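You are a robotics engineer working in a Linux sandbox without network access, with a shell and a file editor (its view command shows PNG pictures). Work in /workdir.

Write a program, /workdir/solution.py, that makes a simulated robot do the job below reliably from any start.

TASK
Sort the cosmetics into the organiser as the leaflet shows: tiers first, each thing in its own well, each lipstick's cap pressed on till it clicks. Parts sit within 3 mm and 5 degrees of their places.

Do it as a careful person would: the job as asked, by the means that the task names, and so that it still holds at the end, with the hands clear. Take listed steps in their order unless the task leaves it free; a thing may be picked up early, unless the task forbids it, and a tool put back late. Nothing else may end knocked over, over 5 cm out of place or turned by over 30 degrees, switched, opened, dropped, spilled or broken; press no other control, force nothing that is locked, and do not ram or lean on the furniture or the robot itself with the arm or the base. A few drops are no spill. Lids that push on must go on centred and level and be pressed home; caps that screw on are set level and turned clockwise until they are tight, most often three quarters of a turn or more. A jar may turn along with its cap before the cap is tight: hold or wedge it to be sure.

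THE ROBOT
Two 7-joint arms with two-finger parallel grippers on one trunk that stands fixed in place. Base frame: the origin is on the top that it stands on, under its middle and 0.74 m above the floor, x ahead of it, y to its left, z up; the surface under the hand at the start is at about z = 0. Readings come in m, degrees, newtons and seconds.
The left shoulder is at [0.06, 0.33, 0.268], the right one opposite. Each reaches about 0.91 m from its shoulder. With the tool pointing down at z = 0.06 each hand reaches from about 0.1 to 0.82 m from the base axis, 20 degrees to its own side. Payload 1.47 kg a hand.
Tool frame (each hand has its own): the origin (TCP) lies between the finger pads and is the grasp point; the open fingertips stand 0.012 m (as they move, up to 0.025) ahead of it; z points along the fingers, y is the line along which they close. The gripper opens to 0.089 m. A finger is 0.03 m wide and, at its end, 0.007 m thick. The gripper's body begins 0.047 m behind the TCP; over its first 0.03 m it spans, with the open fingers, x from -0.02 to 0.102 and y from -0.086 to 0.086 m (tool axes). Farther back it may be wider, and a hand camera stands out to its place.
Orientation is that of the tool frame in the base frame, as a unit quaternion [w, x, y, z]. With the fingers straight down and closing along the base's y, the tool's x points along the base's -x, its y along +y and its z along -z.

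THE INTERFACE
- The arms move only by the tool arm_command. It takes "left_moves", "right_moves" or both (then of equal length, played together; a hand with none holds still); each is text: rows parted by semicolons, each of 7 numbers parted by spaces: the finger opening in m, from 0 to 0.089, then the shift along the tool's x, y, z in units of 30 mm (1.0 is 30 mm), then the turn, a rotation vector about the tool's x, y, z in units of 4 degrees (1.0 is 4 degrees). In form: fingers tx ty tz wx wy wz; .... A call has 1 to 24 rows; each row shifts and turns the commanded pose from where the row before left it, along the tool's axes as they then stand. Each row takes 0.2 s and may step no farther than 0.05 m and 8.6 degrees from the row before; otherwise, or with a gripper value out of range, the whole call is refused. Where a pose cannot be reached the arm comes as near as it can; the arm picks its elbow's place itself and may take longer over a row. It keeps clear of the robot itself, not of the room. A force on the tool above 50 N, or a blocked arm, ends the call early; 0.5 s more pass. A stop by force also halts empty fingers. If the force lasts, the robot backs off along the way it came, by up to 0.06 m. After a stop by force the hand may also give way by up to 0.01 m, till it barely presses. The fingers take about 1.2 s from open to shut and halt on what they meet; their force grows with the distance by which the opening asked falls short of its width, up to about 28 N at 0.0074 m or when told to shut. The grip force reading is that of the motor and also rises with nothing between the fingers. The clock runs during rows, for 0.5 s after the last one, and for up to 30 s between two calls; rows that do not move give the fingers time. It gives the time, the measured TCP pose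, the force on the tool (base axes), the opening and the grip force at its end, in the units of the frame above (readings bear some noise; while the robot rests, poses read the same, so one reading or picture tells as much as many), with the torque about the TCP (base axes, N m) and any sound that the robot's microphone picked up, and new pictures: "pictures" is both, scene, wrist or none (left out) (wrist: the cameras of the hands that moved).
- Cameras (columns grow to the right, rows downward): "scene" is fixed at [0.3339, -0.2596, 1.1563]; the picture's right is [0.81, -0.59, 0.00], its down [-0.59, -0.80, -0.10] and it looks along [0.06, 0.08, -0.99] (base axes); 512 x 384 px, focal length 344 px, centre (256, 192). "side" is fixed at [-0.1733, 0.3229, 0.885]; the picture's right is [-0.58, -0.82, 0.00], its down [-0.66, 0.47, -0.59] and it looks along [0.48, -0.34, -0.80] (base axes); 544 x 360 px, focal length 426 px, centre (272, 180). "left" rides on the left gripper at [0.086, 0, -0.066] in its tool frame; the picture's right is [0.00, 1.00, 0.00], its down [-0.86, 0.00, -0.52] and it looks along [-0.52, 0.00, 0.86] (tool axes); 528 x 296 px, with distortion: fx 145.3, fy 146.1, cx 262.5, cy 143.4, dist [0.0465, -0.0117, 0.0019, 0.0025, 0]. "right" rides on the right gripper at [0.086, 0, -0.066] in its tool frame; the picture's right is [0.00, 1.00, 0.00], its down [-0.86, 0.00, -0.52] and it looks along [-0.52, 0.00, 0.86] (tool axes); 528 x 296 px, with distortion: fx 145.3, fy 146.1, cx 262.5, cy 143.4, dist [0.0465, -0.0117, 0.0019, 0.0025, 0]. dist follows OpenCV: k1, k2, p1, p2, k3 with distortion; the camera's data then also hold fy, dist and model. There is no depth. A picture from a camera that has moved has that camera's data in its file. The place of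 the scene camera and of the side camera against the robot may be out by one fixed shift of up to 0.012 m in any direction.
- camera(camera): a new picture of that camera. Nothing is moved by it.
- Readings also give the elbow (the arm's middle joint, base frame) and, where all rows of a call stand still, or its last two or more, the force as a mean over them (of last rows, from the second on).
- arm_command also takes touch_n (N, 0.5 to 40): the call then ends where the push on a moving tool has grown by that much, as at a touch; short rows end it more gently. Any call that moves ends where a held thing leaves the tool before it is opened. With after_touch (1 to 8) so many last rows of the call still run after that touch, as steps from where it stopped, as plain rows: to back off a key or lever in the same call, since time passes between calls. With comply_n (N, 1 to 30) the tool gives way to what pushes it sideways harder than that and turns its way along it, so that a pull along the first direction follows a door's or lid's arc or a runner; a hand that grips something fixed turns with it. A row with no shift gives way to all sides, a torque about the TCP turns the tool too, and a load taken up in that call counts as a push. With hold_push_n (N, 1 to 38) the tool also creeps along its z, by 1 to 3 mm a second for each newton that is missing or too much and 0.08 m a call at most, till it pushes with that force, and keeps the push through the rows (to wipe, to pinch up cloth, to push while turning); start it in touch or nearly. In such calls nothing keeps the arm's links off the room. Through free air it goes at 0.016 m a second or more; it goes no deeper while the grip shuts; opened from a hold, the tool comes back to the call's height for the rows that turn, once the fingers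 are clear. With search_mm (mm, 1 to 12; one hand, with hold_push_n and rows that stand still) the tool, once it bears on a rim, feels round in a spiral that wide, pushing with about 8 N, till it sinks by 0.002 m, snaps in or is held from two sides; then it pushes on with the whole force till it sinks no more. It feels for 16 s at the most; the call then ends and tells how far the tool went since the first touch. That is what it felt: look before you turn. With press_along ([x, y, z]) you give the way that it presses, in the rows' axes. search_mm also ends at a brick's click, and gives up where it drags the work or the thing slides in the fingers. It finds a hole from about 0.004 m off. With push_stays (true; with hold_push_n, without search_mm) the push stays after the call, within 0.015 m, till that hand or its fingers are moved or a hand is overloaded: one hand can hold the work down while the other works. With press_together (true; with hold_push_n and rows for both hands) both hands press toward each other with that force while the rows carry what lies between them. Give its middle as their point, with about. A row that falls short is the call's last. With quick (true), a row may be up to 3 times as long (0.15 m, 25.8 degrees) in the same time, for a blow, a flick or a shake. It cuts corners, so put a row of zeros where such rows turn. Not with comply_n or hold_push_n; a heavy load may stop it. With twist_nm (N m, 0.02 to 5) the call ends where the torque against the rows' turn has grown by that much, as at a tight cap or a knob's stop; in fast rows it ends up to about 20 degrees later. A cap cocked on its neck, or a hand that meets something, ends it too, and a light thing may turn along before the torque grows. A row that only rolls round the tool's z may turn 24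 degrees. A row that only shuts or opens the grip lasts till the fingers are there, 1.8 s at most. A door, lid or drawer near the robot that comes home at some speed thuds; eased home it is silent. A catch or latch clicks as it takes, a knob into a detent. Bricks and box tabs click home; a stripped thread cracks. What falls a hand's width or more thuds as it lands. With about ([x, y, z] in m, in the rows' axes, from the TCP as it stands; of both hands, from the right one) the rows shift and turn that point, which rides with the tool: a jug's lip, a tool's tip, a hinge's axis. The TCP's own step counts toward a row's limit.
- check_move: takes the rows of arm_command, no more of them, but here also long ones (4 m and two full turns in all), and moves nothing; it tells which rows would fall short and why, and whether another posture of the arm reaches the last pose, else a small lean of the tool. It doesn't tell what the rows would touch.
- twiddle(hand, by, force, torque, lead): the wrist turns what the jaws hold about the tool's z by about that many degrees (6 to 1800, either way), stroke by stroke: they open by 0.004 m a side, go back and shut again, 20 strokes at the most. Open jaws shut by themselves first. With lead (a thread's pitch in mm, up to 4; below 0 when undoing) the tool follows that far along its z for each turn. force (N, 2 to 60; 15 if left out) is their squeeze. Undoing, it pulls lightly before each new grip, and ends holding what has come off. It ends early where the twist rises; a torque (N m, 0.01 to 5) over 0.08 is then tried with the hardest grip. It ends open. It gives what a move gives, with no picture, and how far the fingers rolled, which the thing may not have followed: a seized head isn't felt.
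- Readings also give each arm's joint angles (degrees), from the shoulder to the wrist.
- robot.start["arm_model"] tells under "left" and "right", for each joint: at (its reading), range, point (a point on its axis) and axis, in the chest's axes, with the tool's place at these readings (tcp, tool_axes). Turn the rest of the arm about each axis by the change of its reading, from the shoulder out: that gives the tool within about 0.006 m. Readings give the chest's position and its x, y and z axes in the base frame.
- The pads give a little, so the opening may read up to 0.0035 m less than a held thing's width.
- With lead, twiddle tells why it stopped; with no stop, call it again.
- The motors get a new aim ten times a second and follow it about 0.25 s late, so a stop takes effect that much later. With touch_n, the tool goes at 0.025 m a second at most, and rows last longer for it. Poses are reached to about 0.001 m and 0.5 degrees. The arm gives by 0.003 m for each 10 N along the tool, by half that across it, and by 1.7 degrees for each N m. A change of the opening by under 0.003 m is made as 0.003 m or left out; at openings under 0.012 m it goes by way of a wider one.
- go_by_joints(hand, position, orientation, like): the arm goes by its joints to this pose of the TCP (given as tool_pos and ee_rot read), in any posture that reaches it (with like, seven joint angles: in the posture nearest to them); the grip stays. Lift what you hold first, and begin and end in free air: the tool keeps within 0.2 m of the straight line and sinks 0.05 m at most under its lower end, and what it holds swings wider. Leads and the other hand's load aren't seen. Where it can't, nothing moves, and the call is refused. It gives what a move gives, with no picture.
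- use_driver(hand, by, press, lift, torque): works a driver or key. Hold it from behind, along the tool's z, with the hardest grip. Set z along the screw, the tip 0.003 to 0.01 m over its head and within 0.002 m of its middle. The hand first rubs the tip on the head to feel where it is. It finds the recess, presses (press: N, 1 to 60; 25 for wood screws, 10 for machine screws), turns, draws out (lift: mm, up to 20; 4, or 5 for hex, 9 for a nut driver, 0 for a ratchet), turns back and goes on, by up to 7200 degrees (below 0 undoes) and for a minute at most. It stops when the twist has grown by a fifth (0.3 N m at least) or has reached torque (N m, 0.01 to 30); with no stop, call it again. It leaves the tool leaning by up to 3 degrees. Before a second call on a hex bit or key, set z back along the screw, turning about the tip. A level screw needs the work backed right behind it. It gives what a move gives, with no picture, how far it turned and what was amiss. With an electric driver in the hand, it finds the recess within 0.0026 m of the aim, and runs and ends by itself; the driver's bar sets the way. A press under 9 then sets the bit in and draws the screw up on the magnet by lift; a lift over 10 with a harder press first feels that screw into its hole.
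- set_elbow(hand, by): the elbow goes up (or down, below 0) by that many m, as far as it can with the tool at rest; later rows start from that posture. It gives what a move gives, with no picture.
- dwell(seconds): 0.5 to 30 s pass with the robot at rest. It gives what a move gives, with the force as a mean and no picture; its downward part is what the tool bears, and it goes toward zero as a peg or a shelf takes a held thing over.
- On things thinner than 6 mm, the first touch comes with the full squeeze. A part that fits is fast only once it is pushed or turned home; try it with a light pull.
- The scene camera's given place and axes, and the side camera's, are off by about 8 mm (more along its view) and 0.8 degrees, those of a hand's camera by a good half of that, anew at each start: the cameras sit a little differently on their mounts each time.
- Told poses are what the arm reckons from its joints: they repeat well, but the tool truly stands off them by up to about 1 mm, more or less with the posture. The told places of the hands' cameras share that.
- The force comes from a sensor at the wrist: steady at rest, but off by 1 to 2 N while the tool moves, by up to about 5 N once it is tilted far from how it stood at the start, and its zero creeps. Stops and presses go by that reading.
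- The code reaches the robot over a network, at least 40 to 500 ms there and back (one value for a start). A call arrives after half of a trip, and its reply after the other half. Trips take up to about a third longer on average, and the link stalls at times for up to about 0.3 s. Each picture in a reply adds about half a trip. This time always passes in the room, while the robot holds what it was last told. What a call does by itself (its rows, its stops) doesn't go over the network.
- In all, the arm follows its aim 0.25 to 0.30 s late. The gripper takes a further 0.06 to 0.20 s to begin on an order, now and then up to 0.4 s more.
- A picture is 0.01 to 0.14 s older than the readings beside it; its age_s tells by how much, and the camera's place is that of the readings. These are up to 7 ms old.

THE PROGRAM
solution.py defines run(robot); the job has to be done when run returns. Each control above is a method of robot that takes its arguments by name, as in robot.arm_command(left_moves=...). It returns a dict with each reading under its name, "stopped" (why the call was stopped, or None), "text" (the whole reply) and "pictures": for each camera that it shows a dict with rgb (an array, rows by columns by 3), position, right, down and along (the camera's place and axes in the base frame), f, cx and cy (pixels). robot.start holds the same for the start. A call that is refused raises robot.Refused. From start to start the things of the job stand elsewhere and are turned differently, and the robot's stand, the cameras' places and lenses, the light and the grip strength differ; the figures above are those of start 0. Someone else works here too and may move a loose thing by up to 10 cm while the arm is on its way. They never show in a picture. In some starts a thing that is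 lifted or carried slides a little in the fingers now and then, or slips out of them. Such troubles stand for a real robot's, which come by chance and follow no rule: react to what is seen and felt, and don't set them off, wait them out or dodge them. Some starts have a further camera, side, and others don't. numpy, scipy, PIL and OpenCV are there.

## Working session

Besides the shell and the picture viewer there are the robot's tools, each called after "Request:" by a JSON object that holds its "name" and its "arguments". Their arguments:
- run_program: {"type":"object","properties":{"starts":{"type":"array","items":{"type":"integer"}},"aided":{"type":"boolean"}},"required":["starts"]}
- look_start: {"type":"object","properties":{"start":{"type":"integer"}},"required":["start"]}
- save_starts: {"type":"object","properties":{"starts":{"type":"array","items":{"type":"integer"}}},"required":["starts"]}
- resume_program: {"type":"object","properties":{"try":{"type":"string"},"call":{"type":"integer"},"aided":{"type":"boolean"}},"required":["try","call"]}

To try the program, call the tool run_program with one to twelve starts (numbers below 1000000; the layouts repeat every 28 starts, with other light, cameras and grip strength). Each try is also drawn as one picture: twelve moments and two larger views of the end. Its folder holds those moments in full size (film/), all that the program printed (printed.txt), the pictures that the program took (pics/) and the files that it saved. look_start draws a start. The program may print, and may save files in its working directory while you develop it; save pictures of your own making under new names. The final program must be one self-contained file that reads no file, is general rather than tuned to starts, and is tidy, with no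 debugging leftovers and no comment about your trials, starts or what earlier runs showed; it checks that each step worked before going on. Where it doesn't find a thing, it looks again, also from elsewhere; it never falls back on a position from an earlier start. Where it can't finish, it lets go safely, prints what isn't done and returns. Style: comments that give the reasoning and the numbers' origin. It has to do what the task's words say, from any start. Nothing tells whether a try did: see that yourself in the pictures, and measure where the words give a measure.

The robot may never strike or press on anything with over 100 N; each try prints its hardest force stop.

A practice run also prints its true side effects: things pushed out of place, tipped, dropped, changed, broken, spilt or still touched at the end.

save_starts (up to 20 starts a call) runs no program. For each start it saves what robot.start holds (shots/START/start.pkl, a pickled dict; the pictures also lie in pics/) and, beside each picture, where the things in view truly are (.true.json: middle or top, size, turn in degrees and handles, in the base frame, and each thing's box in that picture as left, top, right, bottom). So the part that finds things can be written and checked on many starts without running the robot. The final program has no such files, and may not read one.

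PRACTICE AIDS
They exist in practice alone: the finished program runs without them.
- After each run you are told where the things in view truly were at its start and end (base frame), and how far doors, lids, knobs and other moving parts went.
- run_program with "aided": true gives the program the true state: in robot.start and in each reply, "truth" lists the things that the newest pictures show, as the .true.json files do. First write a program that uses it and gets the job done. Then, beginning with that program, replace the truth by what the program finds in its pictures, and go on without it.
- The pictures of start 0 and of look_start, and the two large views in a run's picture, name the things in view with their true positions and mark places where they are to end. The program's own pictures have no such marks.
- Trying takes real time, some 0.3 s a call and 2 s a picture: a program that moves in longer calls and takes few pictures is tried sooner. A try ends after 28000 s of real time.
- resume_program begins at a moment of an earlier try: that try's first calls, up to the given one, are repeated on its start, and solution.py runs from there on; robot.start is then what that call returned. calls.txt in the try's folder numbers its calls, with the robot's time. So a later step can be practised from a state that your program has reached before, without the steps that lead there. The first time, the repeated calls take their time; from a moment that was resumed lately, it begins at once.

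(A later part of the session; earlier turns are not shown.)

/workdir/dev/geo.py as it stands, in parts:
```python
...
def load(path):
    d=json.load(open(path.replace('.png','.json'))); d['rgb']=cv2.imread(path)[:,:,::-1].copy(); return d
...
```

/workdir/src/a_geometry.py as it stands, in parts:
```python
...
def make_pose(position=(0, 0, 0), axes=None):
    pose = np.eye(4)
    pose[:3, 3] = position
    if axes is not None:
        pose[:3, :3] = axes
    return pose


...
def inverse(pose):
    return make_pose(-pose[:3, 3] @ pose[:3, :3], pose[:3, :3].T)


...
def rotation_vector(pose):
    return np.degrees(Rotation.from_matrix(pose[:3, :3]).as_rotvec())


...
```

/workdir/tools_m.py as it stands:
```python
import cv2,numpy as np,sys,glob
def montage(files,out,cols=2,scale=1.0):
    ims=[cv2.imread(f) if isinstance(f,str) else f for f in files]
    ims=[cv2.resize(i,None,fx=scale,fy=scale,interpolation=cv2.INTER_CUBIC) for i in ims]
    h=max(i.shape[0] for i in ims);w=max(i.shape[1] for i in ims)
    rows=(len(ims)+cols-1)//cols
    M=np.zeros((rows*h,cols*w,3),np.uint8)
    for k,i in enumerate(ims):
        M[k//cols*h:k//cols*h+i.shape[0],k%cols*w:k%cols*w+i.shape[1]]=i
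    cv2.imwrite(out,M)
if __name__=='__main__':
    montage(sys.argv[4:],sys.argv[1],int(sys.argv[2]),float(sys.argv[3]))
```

View /workdir/tmp/a.png

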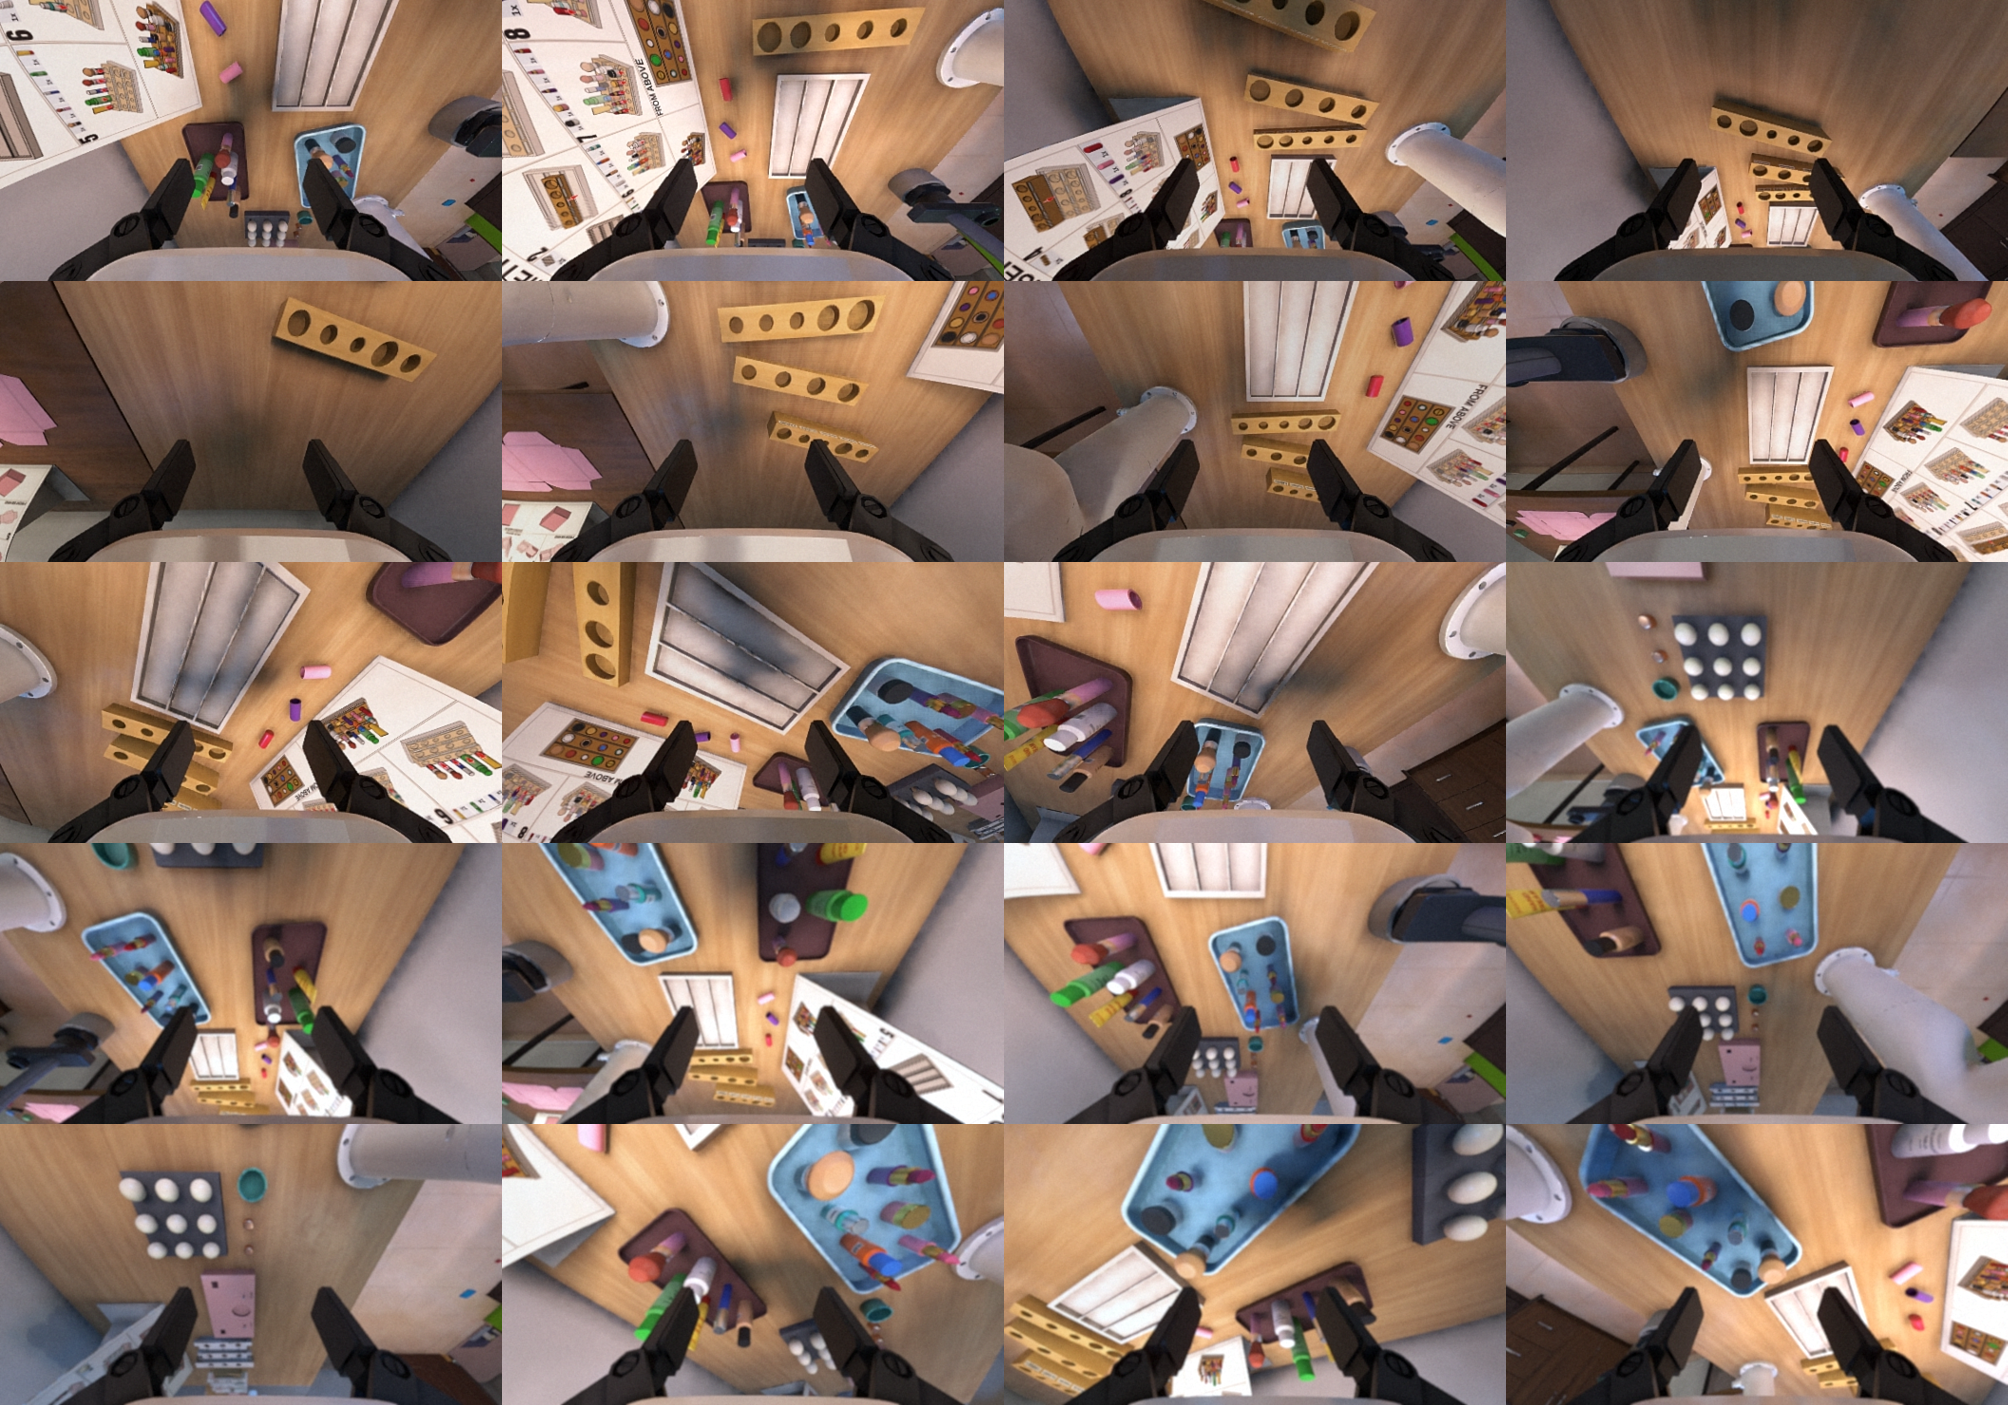

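Request:
{"name": "run_program", "arguments": {"starts": [1,2,4,5,6,8,11,14,21,23]}}

```text
start 1: the program ran to its end; ended at 119 s after 57 calls; force stops 0; side effects: none; picture: runs/013_start1/film.png
truly, at the start (base frame, m): low tier middle [0.376, -0.259, 0.013], turned 0.0 degrees; lipstick middle [0.322, 0.375, 0.038], turned -104.0 degrees; lipstick middle [0.26, 0.39, 0.038], turned -104.0 degrees; lipstick middle [0.229, 0.266, 0.038], turned -104.0 degrees; glitter pot middle [0.244, 0.328, 0.022], turned -104.0 degrees; hair wax pot middle [0.213, 0.204, 0.023], turned -104.0 degrees; middle tier middle [0.381, -0.324, 0.02], turned 1.0 degrees; cologne bottle middle [0.291, 0.25, 0.039], turned -104.0 degrees; primer bottle middle [0.307, 0.312, 0.045], turned -104.0 degrees; foundation bottle middle [0.453, 0.345, 0.047], turned -85.0 degrees; cleansing milk bottle middle [0.465, 0.218, 0.046], turned -85.0 degrees; high tier middle [0.404, -0.426, 0.028], turned 164.0 degrees; hand cream tube middle [0.523, 0.288, 0.053], turned -85.0 degrees; aloe gel bottle middle [0.529, 0.224, 0.06], turned -85.0 degrees; mascara middle [0.459, 0.282, 0.052], turned -85.0 degrees; blusher brush middle [0.471, 0.154, 0.055], turned -85.0 degrees
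truly, at the end (base frame, m): low tier middle [0.376, -0.259, 0.013], turned 0.0 degrees; lipstick middle [0.322, 0.375, 0.038], turned -104.0 degrees; lipstick middle [0.26, 0.39, 0.038], turned -104.0 degrees; lipstick middle [0.229, 0.266, 0.038], turned -104.0 degrees; glitter pot middle [0.244, 0.328, 0.022], turned -104.0 degrees; hair wax pot middle [0.213, 0.204, 0.023], turned -104.0 degrees; middle tier middle [0.381, -0.324, 0.02], turned 1.0 degrees; cologne bottle middle [0.291, 0.25, 0.039], turned -104.0 degrees; primer bottle middle [0.307, 0.312, 0.045], turned -104.0 degrees; foundation bottle middle [0.453, 0.345, 0.047], turned -85.0 degrees; cleansing milk bottle middle [0.465, 0.218, 0.046], turned -85.0 degrees; high tier middle [0.404, -0.426, 0.028], turned 164.0 degrees; hand cream tube middle [0.523, 0.288, 0.053], turned -85.0 degrees; aloe gel bottle middle [0.529, 0.224, 0.06], turned -85.0 degrees; mascara middle [0.459, 0.282, 0.052], turned -85.0 degrees; blusher brush middle [0.471, 0.154, 0.055], turned -85.0 degrees

start 2: the program ran to its end; ended at 151 s after 61 calls; force stops 0; side effects: none; picture: runs/013_start2/film.png
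truly, at the start (base frame, m): low tier middle [0.367, -0.459, 0.013], turned -5.0 degrees; lipstick middle [0.22, 0.172, 0.038], turned -66.0 degrees; lipstick middle [0.162, 0.146, 0.038], turned -66.0 degrees; lipstick middle [0.215, 0.029, 0.038], turned -66.0 degrees; glitter pot middle [0.189, 0.087, 0.022], turned -66.0 degrees; hair wax pot middle [0.242, -0.029, 0.023], turned -66.0 degrees; middle tier middle [0.374, -0.577, 0.02], turned 13.0 degrees; cologne bottle middle [0.273, 0.056, 0.039], turned -66.0 degrees; primer bottle middle [0.247, 0.114, 0.045], turned -66.0 degrees; foundation bottle middle [0.489, 0.142, 0.047], turned -70.0 degrees; cleansing milk bottle middle [0.532, 0.022, 0.046], turned -70.0 degrees; high tier middle [0.286, -0.729, 0.028], turned -17.0 degrees; hand cream tube middle [0.571, 0.104, 0.053], turned -70.0 degrees; aloe gel bottle middle [0.593, 0.044, 0.06], turned -70.0 degrees; mascara middle [0.511, 0.082, 0.052], turned -70.0 degrees; blusher brush middle [0.554, -0.038, 0.055], turned -70.0 degrees
truly, at the end (base frame, m): low tier middle [0.367, -0.459, 0.013], turned -5.0 degrees; lipstick middle [0.22, 0.172, 0.038], turned -66.0 degrees; lipstick middle [0.162, 0.146, 0.038], turned -66.0 degrees; lipstick middle [0.215, 0.029, 0.038], turned -66.0 degrees; glitter pot middle [0.189, 0.087, 0.022], turned -66.0 degrees; hair wax pot middle [0.242, -0.029, 0.023], turned -66.0 degrees; middle tier middle [0.374, -0.577, 0.02], turned 13.0 degrees; cologne bottle middle [0.273, 0.056, 0.039], turned -66.0 degrees; primer bottle middle [0.247, 0.114, 0.045], turned -66.0 degrees; foundation bottle middle [0.489, 0.142, 0.047], turned -70.0 degrees; cleansing milk bottle middle [0.532, 0.022, 0.046], turned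 -70.0 degrees; high tier middle [0.286, -0.729, 0.028], turned -17.0 degrees; hand cream tube middle [0.571, 0.104, 0.053], turned -70.0 degrees; aloe gel bottle middle [0.593, 0.044, 0.06], turned -70.0 degrees; mascara middle [0.511, 0.082, 0.052], turned -70.0 degrees; blusher brush middle [0.554, -0.038, 0.055], turned -70.0 degrees

start 4: the program ran to its end; ended at 136 s after 58 calls; force stops 0; side effects: none; picture: runs/013_start4/film.png
truly, at the start (base frame, m): low tier middle [0.413, -0.478, 0.013], turned -2.0 degrees; lipstick middle [0.271, 0.142, 0.038], turned -107.0 degrees; lipstick middle [0.21, 0.161, 0.038], turned -107.0 degrees; lipstick middle [0.173, 0.039, 0.038], turned -107.0 degrees; glitter pot middle [0.191, 0.1, 0.022], turned -107.0 degrees; hair wax pot middle [0.154, -0.023, 0.023], turned -107.0 degrees; middle tier middle [0.412, -0.569, 0.02], turned 12.0 degrees; cologne bottle middle [0.234, 0.02, 0.039], turned -107.0 degrees; primer bottle middle [0.253, 0.081, 0.045], turned -107.0 degrees; foundation bottle middle [0.459, 0.142, 0.047], turned -76.0 degrees; cleansing milk bottle middle [0.491, 0.018, 0.046], turned -76.0 degrees; high tier middle [0.328, -0.685, 0.028], turned -177.0 degrees; hand cream tube middle [0.537, 0.096, 0.053], turned -76.0 degrees; aloe gel bottle middle [0.553, 0.034, 0.06], turned -76.0 degrees; mascara middle [0.475, 0.08, 0.052], turned -76.0 degrees; blusher brush middle [0.507, -0.044, 0.055], turned -76.0 degrees
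truly, at the end (base frame, m): low tier middle [0.413, -0.478, 0.013], turned -2.0 degrees; lipstick middle [0.271, 0.142, 0.038], turned -107.0 degrees; lipstick middle [0.21, 0.161, 0.038], turned -107.0 degrees; lipstick middle [0.173, 0.039, 0.038], turned -107.0 degrees; glitter pot middle [0.191, 0.1, 0.022], turned -107.0 degrees; hair wax pot middle [0.154, -0.023, 0.023], turned -107.0 degrees; middle tier middle [0.412, -0.569, 0.02], turned 12.0 degrees; cologne bottle middle [0.234, 0.02, 0.039], turned -107.0 degrees; primer bottle middle [0.253, 0.081, 0.045], turned -107.0 degrees; foundation bottle middle [0.459, 0.142, 0.047], turned -76.0 degrees; cleansing milk bottle middle [0.491, 0.018, 0.046], turned -76.0 degrees; high tier middle [0.328, -0.685, 0.028], turned -177.0 degrees; hand cream tube middle [0.537, 0.096, 0.053], turned -76.0 degrees; aloe gel bottle middle [0.553, 0.034, 0.06], turned -76.0 degrees; mascara middle [0.475, 0.08, 0.052], turned -76.0 degrees; blusher brush middle [0.507, -0.044, 0.055], turned -76.0 degrees

start 5: the program ran to its end; ended at 134 s after 58 calls; force stops 0; side effects: none; picture: runs/013_start5/film.png
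truly, at the start (base frame, m): low tier middle [0.37, -0.202, 0.013], turned 0.0 degrees; lipstick middle [0.352, 0.411, 0.038], turned -97.0 degrees; lipstick middle [0.289, 0.419, 0.038], turned -97.0 degrees; lipstick middle [0.272, 0.292, 0.038], turned -97.0 degrees; glitter pot middle [0.281, 0.356, 0.022], turned -97.0 degrees; hair wax pot middle [0.264, 0.229, 0.023], turned -97.0 degrees; middle tier middle [0.399, -0.275, 0.02], turned -5.0 degrees; cologne bottle middle [0.336, 0.284, 0.039], turned -97.0 degrees; primer bottle middle [0.344, 0.347, 0.045], turned -97.0 degrees; foundation bottle middle [0.489, 0.392, 0.047], turned -88.0 degrees; cleansing milk bottle middle [0.494, 0.264, 0.046], turned -88.0 degrees; high tier middle [0.47, -0.412, 0.028], turned 171.0 degrees; hand cream tube middle [0.555, 0.331, 0.053], turned -88.0 degrees; aloe gel bottle middle [0.557, 0.267, 0.06], turned -88.0 degrees; mascara middle [0.491, 0.328, 0.052], turned -88.0 degrees; blusher brush middle [0.496, 0.2, 0.055], turned -88.0 degrees
truly, at the end (base frame, m): low tier middle [0.37, -0.202, 0.013], turned 0.0 degrees; lipstick middle [0.352, 0.411, 0.038], turned -97.0 degrees; lipstick middle [0.289, 0.419, 0.038], turned -97.0 degrees; lipstick middle [0.272, 0.292, 0.038], turned -97.0 degrees; glitter pot middle [0.281, 0.356, 0.022], turned -97.0 degrees; hair wax pot middle [0.264, 0.229, 0.023], turned -97.0 degrees; middle tier middle [0.399, -0.275, 0.02], turned -5.0 degrees; cologne bottle middle [0.336, 0.284, 0.039], turned -97.0 degrees; primer bottle middle [0.344, 0.347, 0.045], turned -97.0 degrees; foundation bottle middle [0.489, 0.392, 0.047], turned -88.0 degrees; cleansing milk bottle middle [0.494, 0.264, 0.046], turned -88.0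 degrees; high tier middle [0.47, -0.412, 0.028], turned 171.0 degrees; hand cream tube middle [0.555, 0.331, 0.053], turned -88.0 degrees; aloe gel bottle middle [0.557, 0.267, 0.06], turned -88.0 degrees; mascara middle [0.491, 0.328, 0.052], turned -88.0 degrees; blusher brush middle [0.496, 0.2, 0.055], turned -88.0 degrees

start 6: the program ran to its end; ended at 127 s after 58 calls; force stops 0; side effects: none; picture: runs/013_start6/film.png
truly, at the start (base frame, m): low tier middle [0.361, -0.363, 0.013], turned 7.0 degrees; lipstick middle [0.329, 0.28, 0.038], turned -88.0 degrees; lipstick middle [0.265, 0.278, 0.038], turned -88.0 degrees; lipstick middle [0.269, 0.15, 0.038], turned -88.0 degrees; glitter pot middle [0.267, 0.214, 0.022], turned -88.0 degrees; hair wax pot middle [0.272, 0.086, 0.023], turned -88.0 degrees; middle tier middle [0.246, -0.452, 0.02], turned 2.0 degrees; cologne bottle middle [0.333, 0.152, 0.039], turned -88.0 degrees; primer bottle middle [0.331, 0.216, 0.045], turned -88.0 degrees; foundation bottle middle [0.505, 0.248, 0.047], turned -76.0 degrees; cleansing milk bottle middle [0.536, 0.124, 0.046], turned -76.0 degrees; high tier middle [0.348, -0.586, 0.028], turned 154.0 degrees; hand cream tube middle [0.583, 0.201, 0.053], turned -76.0 degrees; aloe gel bottle middle [0.598, 0.139, 0.06], turned -76.0 degrees; mascara middle [0.521, 0.186, 0.052], turned -76.0 degrees; blusher brush middle [0.551, 0.061, 0.055], turned -76.0 degrees
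truly, at the end (base frame, m): low tier middle [0.361, -0.363, 0.013], turned 7.0 degrees; lipstick middle [0.329, 0.28, 0.038], turned -88.0 degrees; lipstick middle [0.265, 0.278, 0.038], turned -88.0 degrees; lipstick middle [0.269, 0.15, 0.038], turned -88.0 degrees; glitter pot middle [0.267, 0.214, 0.022], turned -88.0 degrees; hair wax pot middle [0.272, 0.086, 0.023], turned -88.0 degrees; middle tier middle [0.246, -0.452, 0.02], turned 2.0 degrees; cologne bottle middle [0.333, 0.152, 0.039], turned -88.0 degrees; primer bottle middle [0.331, 0.216, 0.045], turned -88.0 degrees; foundation bottle middle [0.505, 0.248, 0.047], turned -76.0 degrees; cleansing milk bottle middle [0.536, 0.124, 0.046], turned -76.0 degrees; high tier middle [0.348, -0.586, 0.028], turned 154.0 degrees; hand cream tube middle [0.583, 0.201, 0.053], turned -76.0 degrees; aloe gel bottle middle [0.598, 0.139, 0.06], turned -76.0 degrees; mascara middle [0.521, 0.186, 0.052], turned -76.0 degrees; blusher brush middle [0.551, 0.061, 0.055], turned -76.0 degrees

start 8: the program ran to its end; ended at 131 s after 61 calls; force stops 0; side effects: none; picture: runs/013_start8/film.png
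truly, at the start (base frame, m): low tier middle [0.27, -0.352, 0.013], turned 0.0 degrees; lipstick middle [0.229, 0.252, 0.038], turned -86.0 degrees; lipstick middle [0.165, 0.247, 0.038], turned -86.0 degrees; lipstick middle [0.175, 0.12, 0.038], turned -86.0 degrees; glitter pot middle [0.17, 0.183, 0.022], turned -86.0 degrees; hair wax pot middle [0.179, 0.056, 0.023], turned -86.0 degrees; middle tier middle [0.292, -0.434, 0.02], turned 10.0 degrees; cologne bottle middle [0.238, 0.124, 0.039], turned -86.0 degrees; primer bottle middle [0.234, 0.188, 0.045], turned -86.0 degrees; foundation bottle middle [0.366, 0.283, 0.047], turned -91.0 degrees; cleansing milk bottle middle [0.363, 0.155, 0.046], turned -91.0 degrees; high tier middle [0.338, -0.566, 0.028], turned -155.0 degrees; hand cream tube middle [0.429, 0.218, 0.053], turned -91.0 degrees; aloe gel bottle middle [0.427, 0.154, 0.06], turned -91.0 degrees; mascara middle [0.365, 0.219, 0.052], turned -91.0 degrees; blusher brush middle [0.362, 0.091, 0.055], turned -91.0 degrees
truly, at the end (base frame, m): low tier middle [0.27, -0.352, 0.013], turned 0.0 degrees; lipstick middle [0.229, 0.252, 0.038], turned -86.0 degrees; lipstick middle [0.165, 0.247, 0.038], turned -86.0 degrees; lipstick middle [0.175, 0.12, 0.038], turned -86.0 degrees; glitter pot middle [0.17, 0.183, 0.022], turned -86.0 degrees; hair wax pot middle [0.179, 0.056, 0.023], turned -86.0 degrees; middle tier middle [0.292, -0.434, 0.02], turned 10.0 degrees; cologne bottle middle [0.238, 0.124, 0.039], turned -86.0 degrees; primer bottle middle [0.234, 0.188, 0.045], turned -86.0 degrees; foundation bottle middle [0.366, 0.283, 0.047], turned -91.0 degrees; cleansing milk bottle middle [0.363, 0.155, 0.046], turned -91.0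 degrees; high tier middle [0.338, -0.566, 0.028], turned -155.0 degrees; hand cream tube middle [0.429, 0.218, 0.053], turned -91.0 degrees; aloe gel bottle middle [0.427, 0.154, 0.06], turned -91.0 degrees; mascara middle [0.365, 0.219, 0.052], turned -91.0 degrees; blusher brush middle [0.362, 0.091, 0.055], turned -91.0 degrees

start 11: the program ran to its end; ended at 129 s after 61 calls; force stops 0; side effects: none; picture: runs/013_start11/film.png
truly, at the start (base frame, m): low tier middle [0.27, -0.302, 0.013], turned 0.0 degrees; lipstick middle [0.26, 0.321, 0.038], turned -89.0 degrees; lipstick middle [0.196, 0.32, 0.038], turned -89.0 degrees; lipstick middle [0.198, 0.192, 0.038], turned -89.0 degrees; glitter pot middle [0.197, 0.256, 0.022], turned -89.0 degrees; hair wax pot middle [0.2, 0.128, 0.023], turned -89.0 degrees; middle tier middle [0.289, -0.385, 0.02], turned 9.0 degrees; cologne bottle middle [0.262, 0.193, 0.039], turned -89.0 degrees; primer bottle middle [0.261, 0.257, 0.045], turned -89.0 degrees; foundation bottle middle [0.39, 0.296, 0.047], turned -78.0 degrees; cleansing milk bottle middle [0.417, 0.171, 0.046], turned -78.0 degrees; high tier middle [0.213, -0.521, 0.028], turned 21.0 degrees; hand cream tube middle [0.466, 0.247, 0.053], turned -78.0 degrees; aloe gel bottle middle [0.479, 0.184, 0.06], turned -78.0 degrees; mascara middle [0.403, 0.233, 0.052], turned -78.0 degrees; blusher brush middle [0.43, 0.108, 0.055], turned -78.0 degrees
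truly, at the end (base frame, m): low tier middle [0.27, -0.302, 0.013], turned 0.0 degrees; lipstick middle [0.26, 0.321, 0.038], turned -89.0 degrees; lipstick middle [0.196, 0.32, 0.038], turned -89.0 degrees; lipstick middle [0.198, 0.192, 0.038], turned -89.0 degrees; glitter pot middle [0.197, 0.256, 0.022], turned -89.0 degrees; hair wax pot middle [0.2, 0.128, 0.023], turned -89.0 degrees; middle tier middle [0.289, -0.385, 0.02], turned 9.0 degrees; cologne bottle middle [0.262, 0.193, 0.039], turned -89.0 degrees; primer bottle middle [0.261, 0.257, 0.045], turned -89.0 degrees; foundation bottle middle [0.39, 0.296, 0.047], turned -78.0 degrees; cleansing milk bottle middle [0.417, 0.171, 0.046], turned -78.0 degrees; high tier middle [0.213, -0.521, 0.028], turned 21.0 degrees; hand cream tube middle [0.466, 0.247, 0.053], turned -78.0 degrees; aloe gel bottle middle [0.479, 0.184, 0.06], turned -78.0 degrees; mascara middle [0.403, 0.233, 0.052], turned -78.0 degrees; blusher brush middle [0.43, 0.108, 0.055], turned -78.0 degrees

start 14: the program ran to its end; ended at 128 s after 60 calls; force stops 0; side effects: none; picture: runs/013_start14/film.png
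truly, at the start (base frame, m): low tier middle [0.27, -0.148, 0.013], turned -5.0 degrees; lipstick middle [0.317, 0.483, 0.038], turned -99.0 degrees; lipstick middle [0.253, 0.493, 0.038], turned -99.0 degrees; lipstick middle [0.234, 0.366, 0.038], turned -99.0 degrees; glitter pot middle [0.244, 0.43, 0.022], turned -99.0 degrees; hair wax pot middle [0.225, 0.303, 0.023], turned -99.0 degrees; middle tier middle [0.19, -0.222, 0.02], turned 0.0 degrees; cologne bottle middle [0.298, 0.357, 0.039], turned -99.0 degrees; primer bottle middle [0.307, 0.42, 0.045], turned -99.0 degrees; foundation bottle middle [0.428, 0.449, 0.047], turned -84.0 degrees; cleansing milk bottle middle [0.441, 0.321, 0.046], turned -84.0 degrees; high tier middle [0.407, -0.354, 0.028], turned 8.0 degrees; hand cream tube middle [0.498, 0.392, 0.053], turned -84.0 degrees; aloe gel bottle middle [0.505, 0.328, 0.06], turned -84.0 degrees; mascara middle [0.434, 0.385, 0.052], turned -84.0 degrees; blusher brush middle [0.448, 0.258, 0.055], turned -84.0 degrees
truly, at the end (base frame, m): low tier middle [0.27, -0.148, 0.013], turned -5.0 degrees; lipstick middle [0.317, 0.483, 0.038], turned -99.0 degrees; lipstick middle [0.253, 0.493, 0.038], turned -99.0 degrees; lipstick middle [0.234, 0.366, 0.038], turned -99.0 degrees; glitter pot middle [0.244, 0.43, 0.022], turned -99.0 degrees; hair wax pot middle [0.225, 0.303, 0.023], turned -99.0 degrees; middle tier middle [0.19, -0.222, 0.02], turned 0.0 degrees; cologne bottle middle [0.298, 0.357, 0.039], turned -99.0 degrees; primer bottle middle [0.307, 0.42, 0.045], turned -99.0 degrees; foundation bottle middle [0.428, 0.449, 0.047], turned -84.0 degrees; cleansing milk bottle middle [0.441, 0.321, 0.046], turned -84.0 degrees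; high tier middle [0.407, -0.354, 0.028], turned 8.0 degrees; hand cream tube middle [0.498, 0.392, 0.053], turned -84.0 degrees; aloe gel bottle middle [0.505, 0.328, 0.06], turned -84.0 degrees; mascara middle [0.434, 0.385, 0.052], turned -84.0 degrees; blusher brush middle [0.448, 0.258, 0.055], turned -84.0 degrees

start 21: the program ran to its end; ended at 120 s after 58 calls; force stops 0; side effects: none; picture: runs/013_start21/film.png
truly, at the start (base frame, m): low tier middle [0.339, -0.393, 0.013], turned -4.0 degrees; lipstick middle [0.294, 0.21, 0.038], turned -92.0 degrees; lipstick middle [0.23, 0.213, 0.038], turned -92.0 degrees; lipstick middle [0.225, 0.085, 0.038], turned -92.0 degrees; glitter pot middle [0.228, 0.149, 0.022], turned -92.0 degrees; hair wax pot middle [0.223, 0.021, 0.023], turned -92.0 degrees; middle tier middle [0.193, -0.477, 0.02], turned -3.0 degrees; cologne bottle middle [0.289, 0.082, 0.039], turned -92.0 degrees; primer bottle middle [0.292, 0.146, 0.045], turned -92.0 degrees; foundation bottle middle [0.412, 0.226, 0.047], turned -90.0 degrees; cleansing milk bottle middle [0.413, 0.098, 0.046], turned -90.0 degrees; high tier middle [0.254, -0.614, 0.028], turned -171.0 degrees; hand cream tube middle [0.476, 0.162, 0.053], turned -90.0 degrees; aloe gel bottle middle [0.477, 0.098, 0.06], turned -90.0 degrees; mascara middle [0.412, 0.162, 0.052], turned -90.0 degrees; blusher brush middle [0.413, 0.034, 0.055], turned -90.0 degrees
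truly, at the end (base frame, m): low tier middle [0.339, -0.393, 0.013], turned -4.0 degrees; lipstick middle [0.294, 0.21, 0.038], turned -92.0 degrees; lipstick middle [0.23, 0.213, 0.038], turned -92.0 degrees; lipstick middle [0.225, 0.085, 0.038], turned -92.0 degrees; glitter pot middle [0.228, 0.149, 0.022], turned -92.0 degrees; hair wax pot middle [0.223, 0.021, 0.023], turned -92.0 degrees; middle tier middle [0.193, -0.477, 0.02], turned -3.0 degrees; cologne bottle middle [0.289, 0.082, 0.039], turned -92.0 degrees; primer bottle middle [0.292, 0.146, 0.045], turned -92.0 degrees; foundation bottle middle [0.412, 0.226, 0.047], turned -90.0 degrees; cleansing milk bottle middle [0.413, 0.098, 0.046], turned -90.0 degrees; high tier middle [0.254, -0.614, 0.028], turned -171.0 degrees; hand cream tube middle [0.476, 0.162, 0.053], turned -90.0 degrees; aloe gel bottle middle [0.477, 0.098, 0.06], turned -90.0 degrees; mascara middle [0.412, 0.162, 0.052], turned -90.0 degrees; blusher brush middle [0.413, 0.034, 0.055], turned -90.0 degrees

start 23: the program ran to its end; ended at 127 s after 59 calls; force stops 0; side effects: none; picture: runs/013_start23/film.png
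truly, at the start (base frame, m): low tier middle [0.407, -0.54, 0.013], turned 1.0 degrees; lipstick middle [0.259, 0.04, 0.038], turned -115.0 degrees; lipstick middle [0.201, 0.067, 0.038], turned -115.0 degrees; lipstick middle [0.147, -0.049, 0.038], turned -115.0 degrees; glitter pot middle [0.174, 0.009, 0.022], turned -115.0 degrees; hair wax pot middle [0.12, -0.107, 0.023], turned -115.0 degrees; middle tier middle [0.355, -0.635, 0.02], turned 5.0 degrees; cologne bottle middle [0.205, -0.076, 0.039], turned -115.0 degrees; primer bottle middle [0.232, -0.018, 0.045], turned -115.0 degrees; foundation bottle middle [0.514, 0.083, 0.047], turned -106.0 degrees; cleansing milk bottle middle [0.479, -0.04, 0.046], turned -106.0 degrees; high tier middle [0.336, -0.72, 0.028], turned -2.0 degrees; hand cream tube middle [0.558, 0.004, 0.053], turned -106.0 degrees; aloe gel bottle middle [0.541, -0.057, 0.06], turned -106.0 degrees; mascara middle [0.497, 0.022, 0.052], turned -106.0 degrees; blusher brush middle [0.462, -0.101, 0.055], turned -106.0 degrees
truly, at the end (base frame, m): low tier middle [0.407, -0.54, 0.013], turned 1.0 degrees; lipstick middle [0.259, 0.04, 0.038], turned -115.0 degrees; lipstick middle [0.201, 0.067, 0.038], turned -115.0 degrees; lipstick middle [0.147, -0.049, 0.038], turned -115.0 degrees; glitter pot middle [0.174, 0.009, 0.022], turned -115.0 degrees; hair wax pot middle [0.12, -0.107, 0.023], turned -115.0 degrees; middle tier middle [0.355, -0.635, 0.02], turned 5.0 degrees; cologne bottle middle [0.205, -0.076, 0.039], turned -115.0 degrees; primer bottle middle [0.232, -0.018, 0.045], turned -115.0 degrees; foundation bottle middle [0.514, 0.083, 0.047], turned -106.0 degrees; cleansing milk bottle middle [0.479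, -0.04, 0.046], turned -106.0 degrees; high tier middle [0.336, -0.72, 0.028], turned -2.0 degrees; hand cream tube middle [0.558, 0.004, 0.053], turned -106.0 degrees; aloe gel bottle middle [0.541, -0.057, 0.06], turned -106.0 degrees; mascara middle [0.497, 0.022, 0.052], turned -106.0 degrees; blusher brush middle [0.462, -0.101, 0.055], turned -106.0 degrees
```

```bash
cd /workdir; ls runs/013_start1; cat runs/013_start*/printed.txt | head -20; cat > dev/logs.py <<'E'
import pickle,glob,cv2,numpy as np,json,os,sys,types
ROOT='/workdir/'
np.set_printoptions(suppress=True,precision=2,linewidth=200)
def load_log(run):
    """calls of a run with their pictures put back in"""
    log=pickle.load(open(ROOT+'runs/%s/log.pkl'%run,'rb'))
    ims={}
    for f in glob.glob(ROOT+'runs/%s/pics/*.png'%run):
        im=cv2.imread(f)[:,:,::-1].copy(); ims[int(im.astype('int64').sum())]=im
    for name,kw,r in log:
        if isinstance(r,dict):
            for p in r['pictures'].values(): p['rgb']=ims.get(p['rgb'])
    return log
def truth(s):
    T={}
    for f in glob.glob(ROOT+'shots/%d/pics/*.true.json'%(s%28)):
        d=json.load(open(f))
        for t in (d if isinstance(d,list) else d.get('things',d)): T[(t['name'],tuple(t['centre']))]=t
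    return list(T.values())
def module(parts='abcde'):
    m=types.ModuleType('S')
    for f in sorted(glob.glob(ROOT+'src/[%s]_*.py'%parts)):
        exec(compile(open(f).read(),f,'exec'),m.__dict__)
    return m
sys.path.insert(0,ROOT)
from tools_m import montage
SURVEYS=['012_start0']+['013_start%d'%s for s in (1,2,4,5,6,8,11,14,21,23)]
E
cd dev; python3 - <<'E'
from logs import *
S=module('a')
from scipy.spatial.transform import Rotation
for run in SURVEYS[:6]:
    log=load_log(run)
    for side in('left','right'):
        A=[];b=[];rv=[]
        for n,kw,r in log[1:]:
            if isinstance(r,dict) and side in r['pictures']:
                p=r['pictures'][side];w,x,y,z=r[side+'_ee_rot'];T=S.make_pose(np.array(r[side+'_tool_pos'])*1000,Rotation.from_quat([x,y,z,w]).as_matrix())
                C=S.make_pose(p['position']*1000,Rotation.from_matrix(np.array([p['right'],p['down'],p['along']]).T).as_matrix())
                Rt=C@S.inverse(S.make_pose(axes=np.array([[0,-.85591,-.51713],[1,0,0],[0,-.51713,.85591]])))
                A.append(np.c_[Rt[:3,:3],np.eye(3)[:,:2]]);b.append(C[:3,3]-T[:3,3]);rv.append(S.rotation_vector(S.inverse(T)@Rt))
        A=np.vstack(A);b=np.concatenate(b);x=np.linalg.lstsq(A,b,rcond=None)[0]
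        print(run,side,x,(A@x-b).reshape(-1,3).std(0),np.mean(rv,0),np.std(rv,0),p['f'],p['fy'],p['cx'],p['cy'],p['dist'])
E
```

```text
calls.txt
film
film.png
log.pkl
pics
printed.txt
solution.py
012_start0 left [ 86.4    0.06 -65.5    0.28   0.59] [0.1  0.08 0.17] [ 0.01  0.04 -0.06] [0.06 0.04 0.03] 145.3 146.1 262.5 143.4 [ 0.05 -0.01  0.    0.    0.  ]
012_start0 right [ 86.41  -0.   -66.44  -0.3    0.27] [0.14 0.14 0.13] [-0.04  0.02 -0.08] [0.03 0.02 0.05] 145.3 146.1 262.5 143.4 [ 0.05 -0.01  0.    0.    0.  ]
013_start1 left [ 86.5   -0.11 -65.57  -0.2   -0.51] [0.11 0.12 0.16] [ 0.   -0.02  0.08] [0.05 0.06 0.02] 145.3 146.1 262.5 143.4 [ 0.05 -0.01  0.    0.    0.  ]
013_start1 right [ 86.5   -0.01 -66.4    0.18  -0.27] [0.13 0.16 0.1 ] [0.03 0.02 0.04] [0.04 0.05 0.05] 145.3 146.1 262.5 143.4 [ 0.05 -0.01  0.    0.    0.  ]
013_start2 left [ 86.41   0.03 -65.52   0.69   0.04] [0.07 0.14 0.13] [-0.01  0.01 -0.01] [0.04 0.08 0.04] 145.3 146.1 262.5 143.4 [ 0.05 -0.01  0.    0.    0.  ]
013_start2 right [ 86.46   0.01 -66.36   0.04   0.29] [0.09 0.11 0.13] [-0.    0.01 -0.02] [0.05 0.05 0.05] 145.3 146.1 262.5 143.4 [ 0.05 -0.01  0.    0.    0.  ]
013_start4 left [ 86.52   0.19 -65.47   0.79   0.14] [0.12 0.11 0.21] [-0.05  0.01 -0.07] [0.1  0.04 0.05] 145.3 146.1 262.5 143.4 [ 0.05 -0.01  0.    0.    0.  ]
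013_start4 right [ 86.39   0.07 -66.39   0.11   0.38] [0.19 0.19 0.15] [ 0.   -0.01 -0.04] [0.04 0.04 0.05] 145.3 146.1 262.5 143.4 [ 0.05 -0.01  0.    0.    0.  ]
013_start5 left [ 86.37   0.15 -65.4   -0.61  -0.28] [0.13 0.14 0.09] [ 0.   -0.05 -0.01] [0.05 0.07 0.06] 145.3 146.1 262.5 143.4 [ 0.05 -0.01  0.    0.    0.  ]
013_start5 right [ 86.41  -0.04 -66.4    0.03  -0.5 ] [0.14 0.09 0.19] [ 0.01 -0.01 -0.08] [0.04 0.07 0.04] 145.3 146.1 262.5 143.4 [ 0.05 -0.01  0.    0.    0.  ]
013_start6 left [ 86.41  -0.01 -65.57  -0.17   0.36] [0.08 0.17 0.13] [ 0.01 -0.01 -0.  ] [0.09 0.09 0.06] 145.3 146.1 262.5 143.4 [ 0.05 -0.01  0.    0.    0.  ]
013_start6 right [ 86.39  -0.02 -66.41  -0.42  -0.06] [0.14 0.12 0.17] [ 0.01  0.06 -0.01] [0.08 0.08 0.05] 145.3 146.1 262.5 143.4 [ 0.05 -0.01  0.    0.    0.  ]
```

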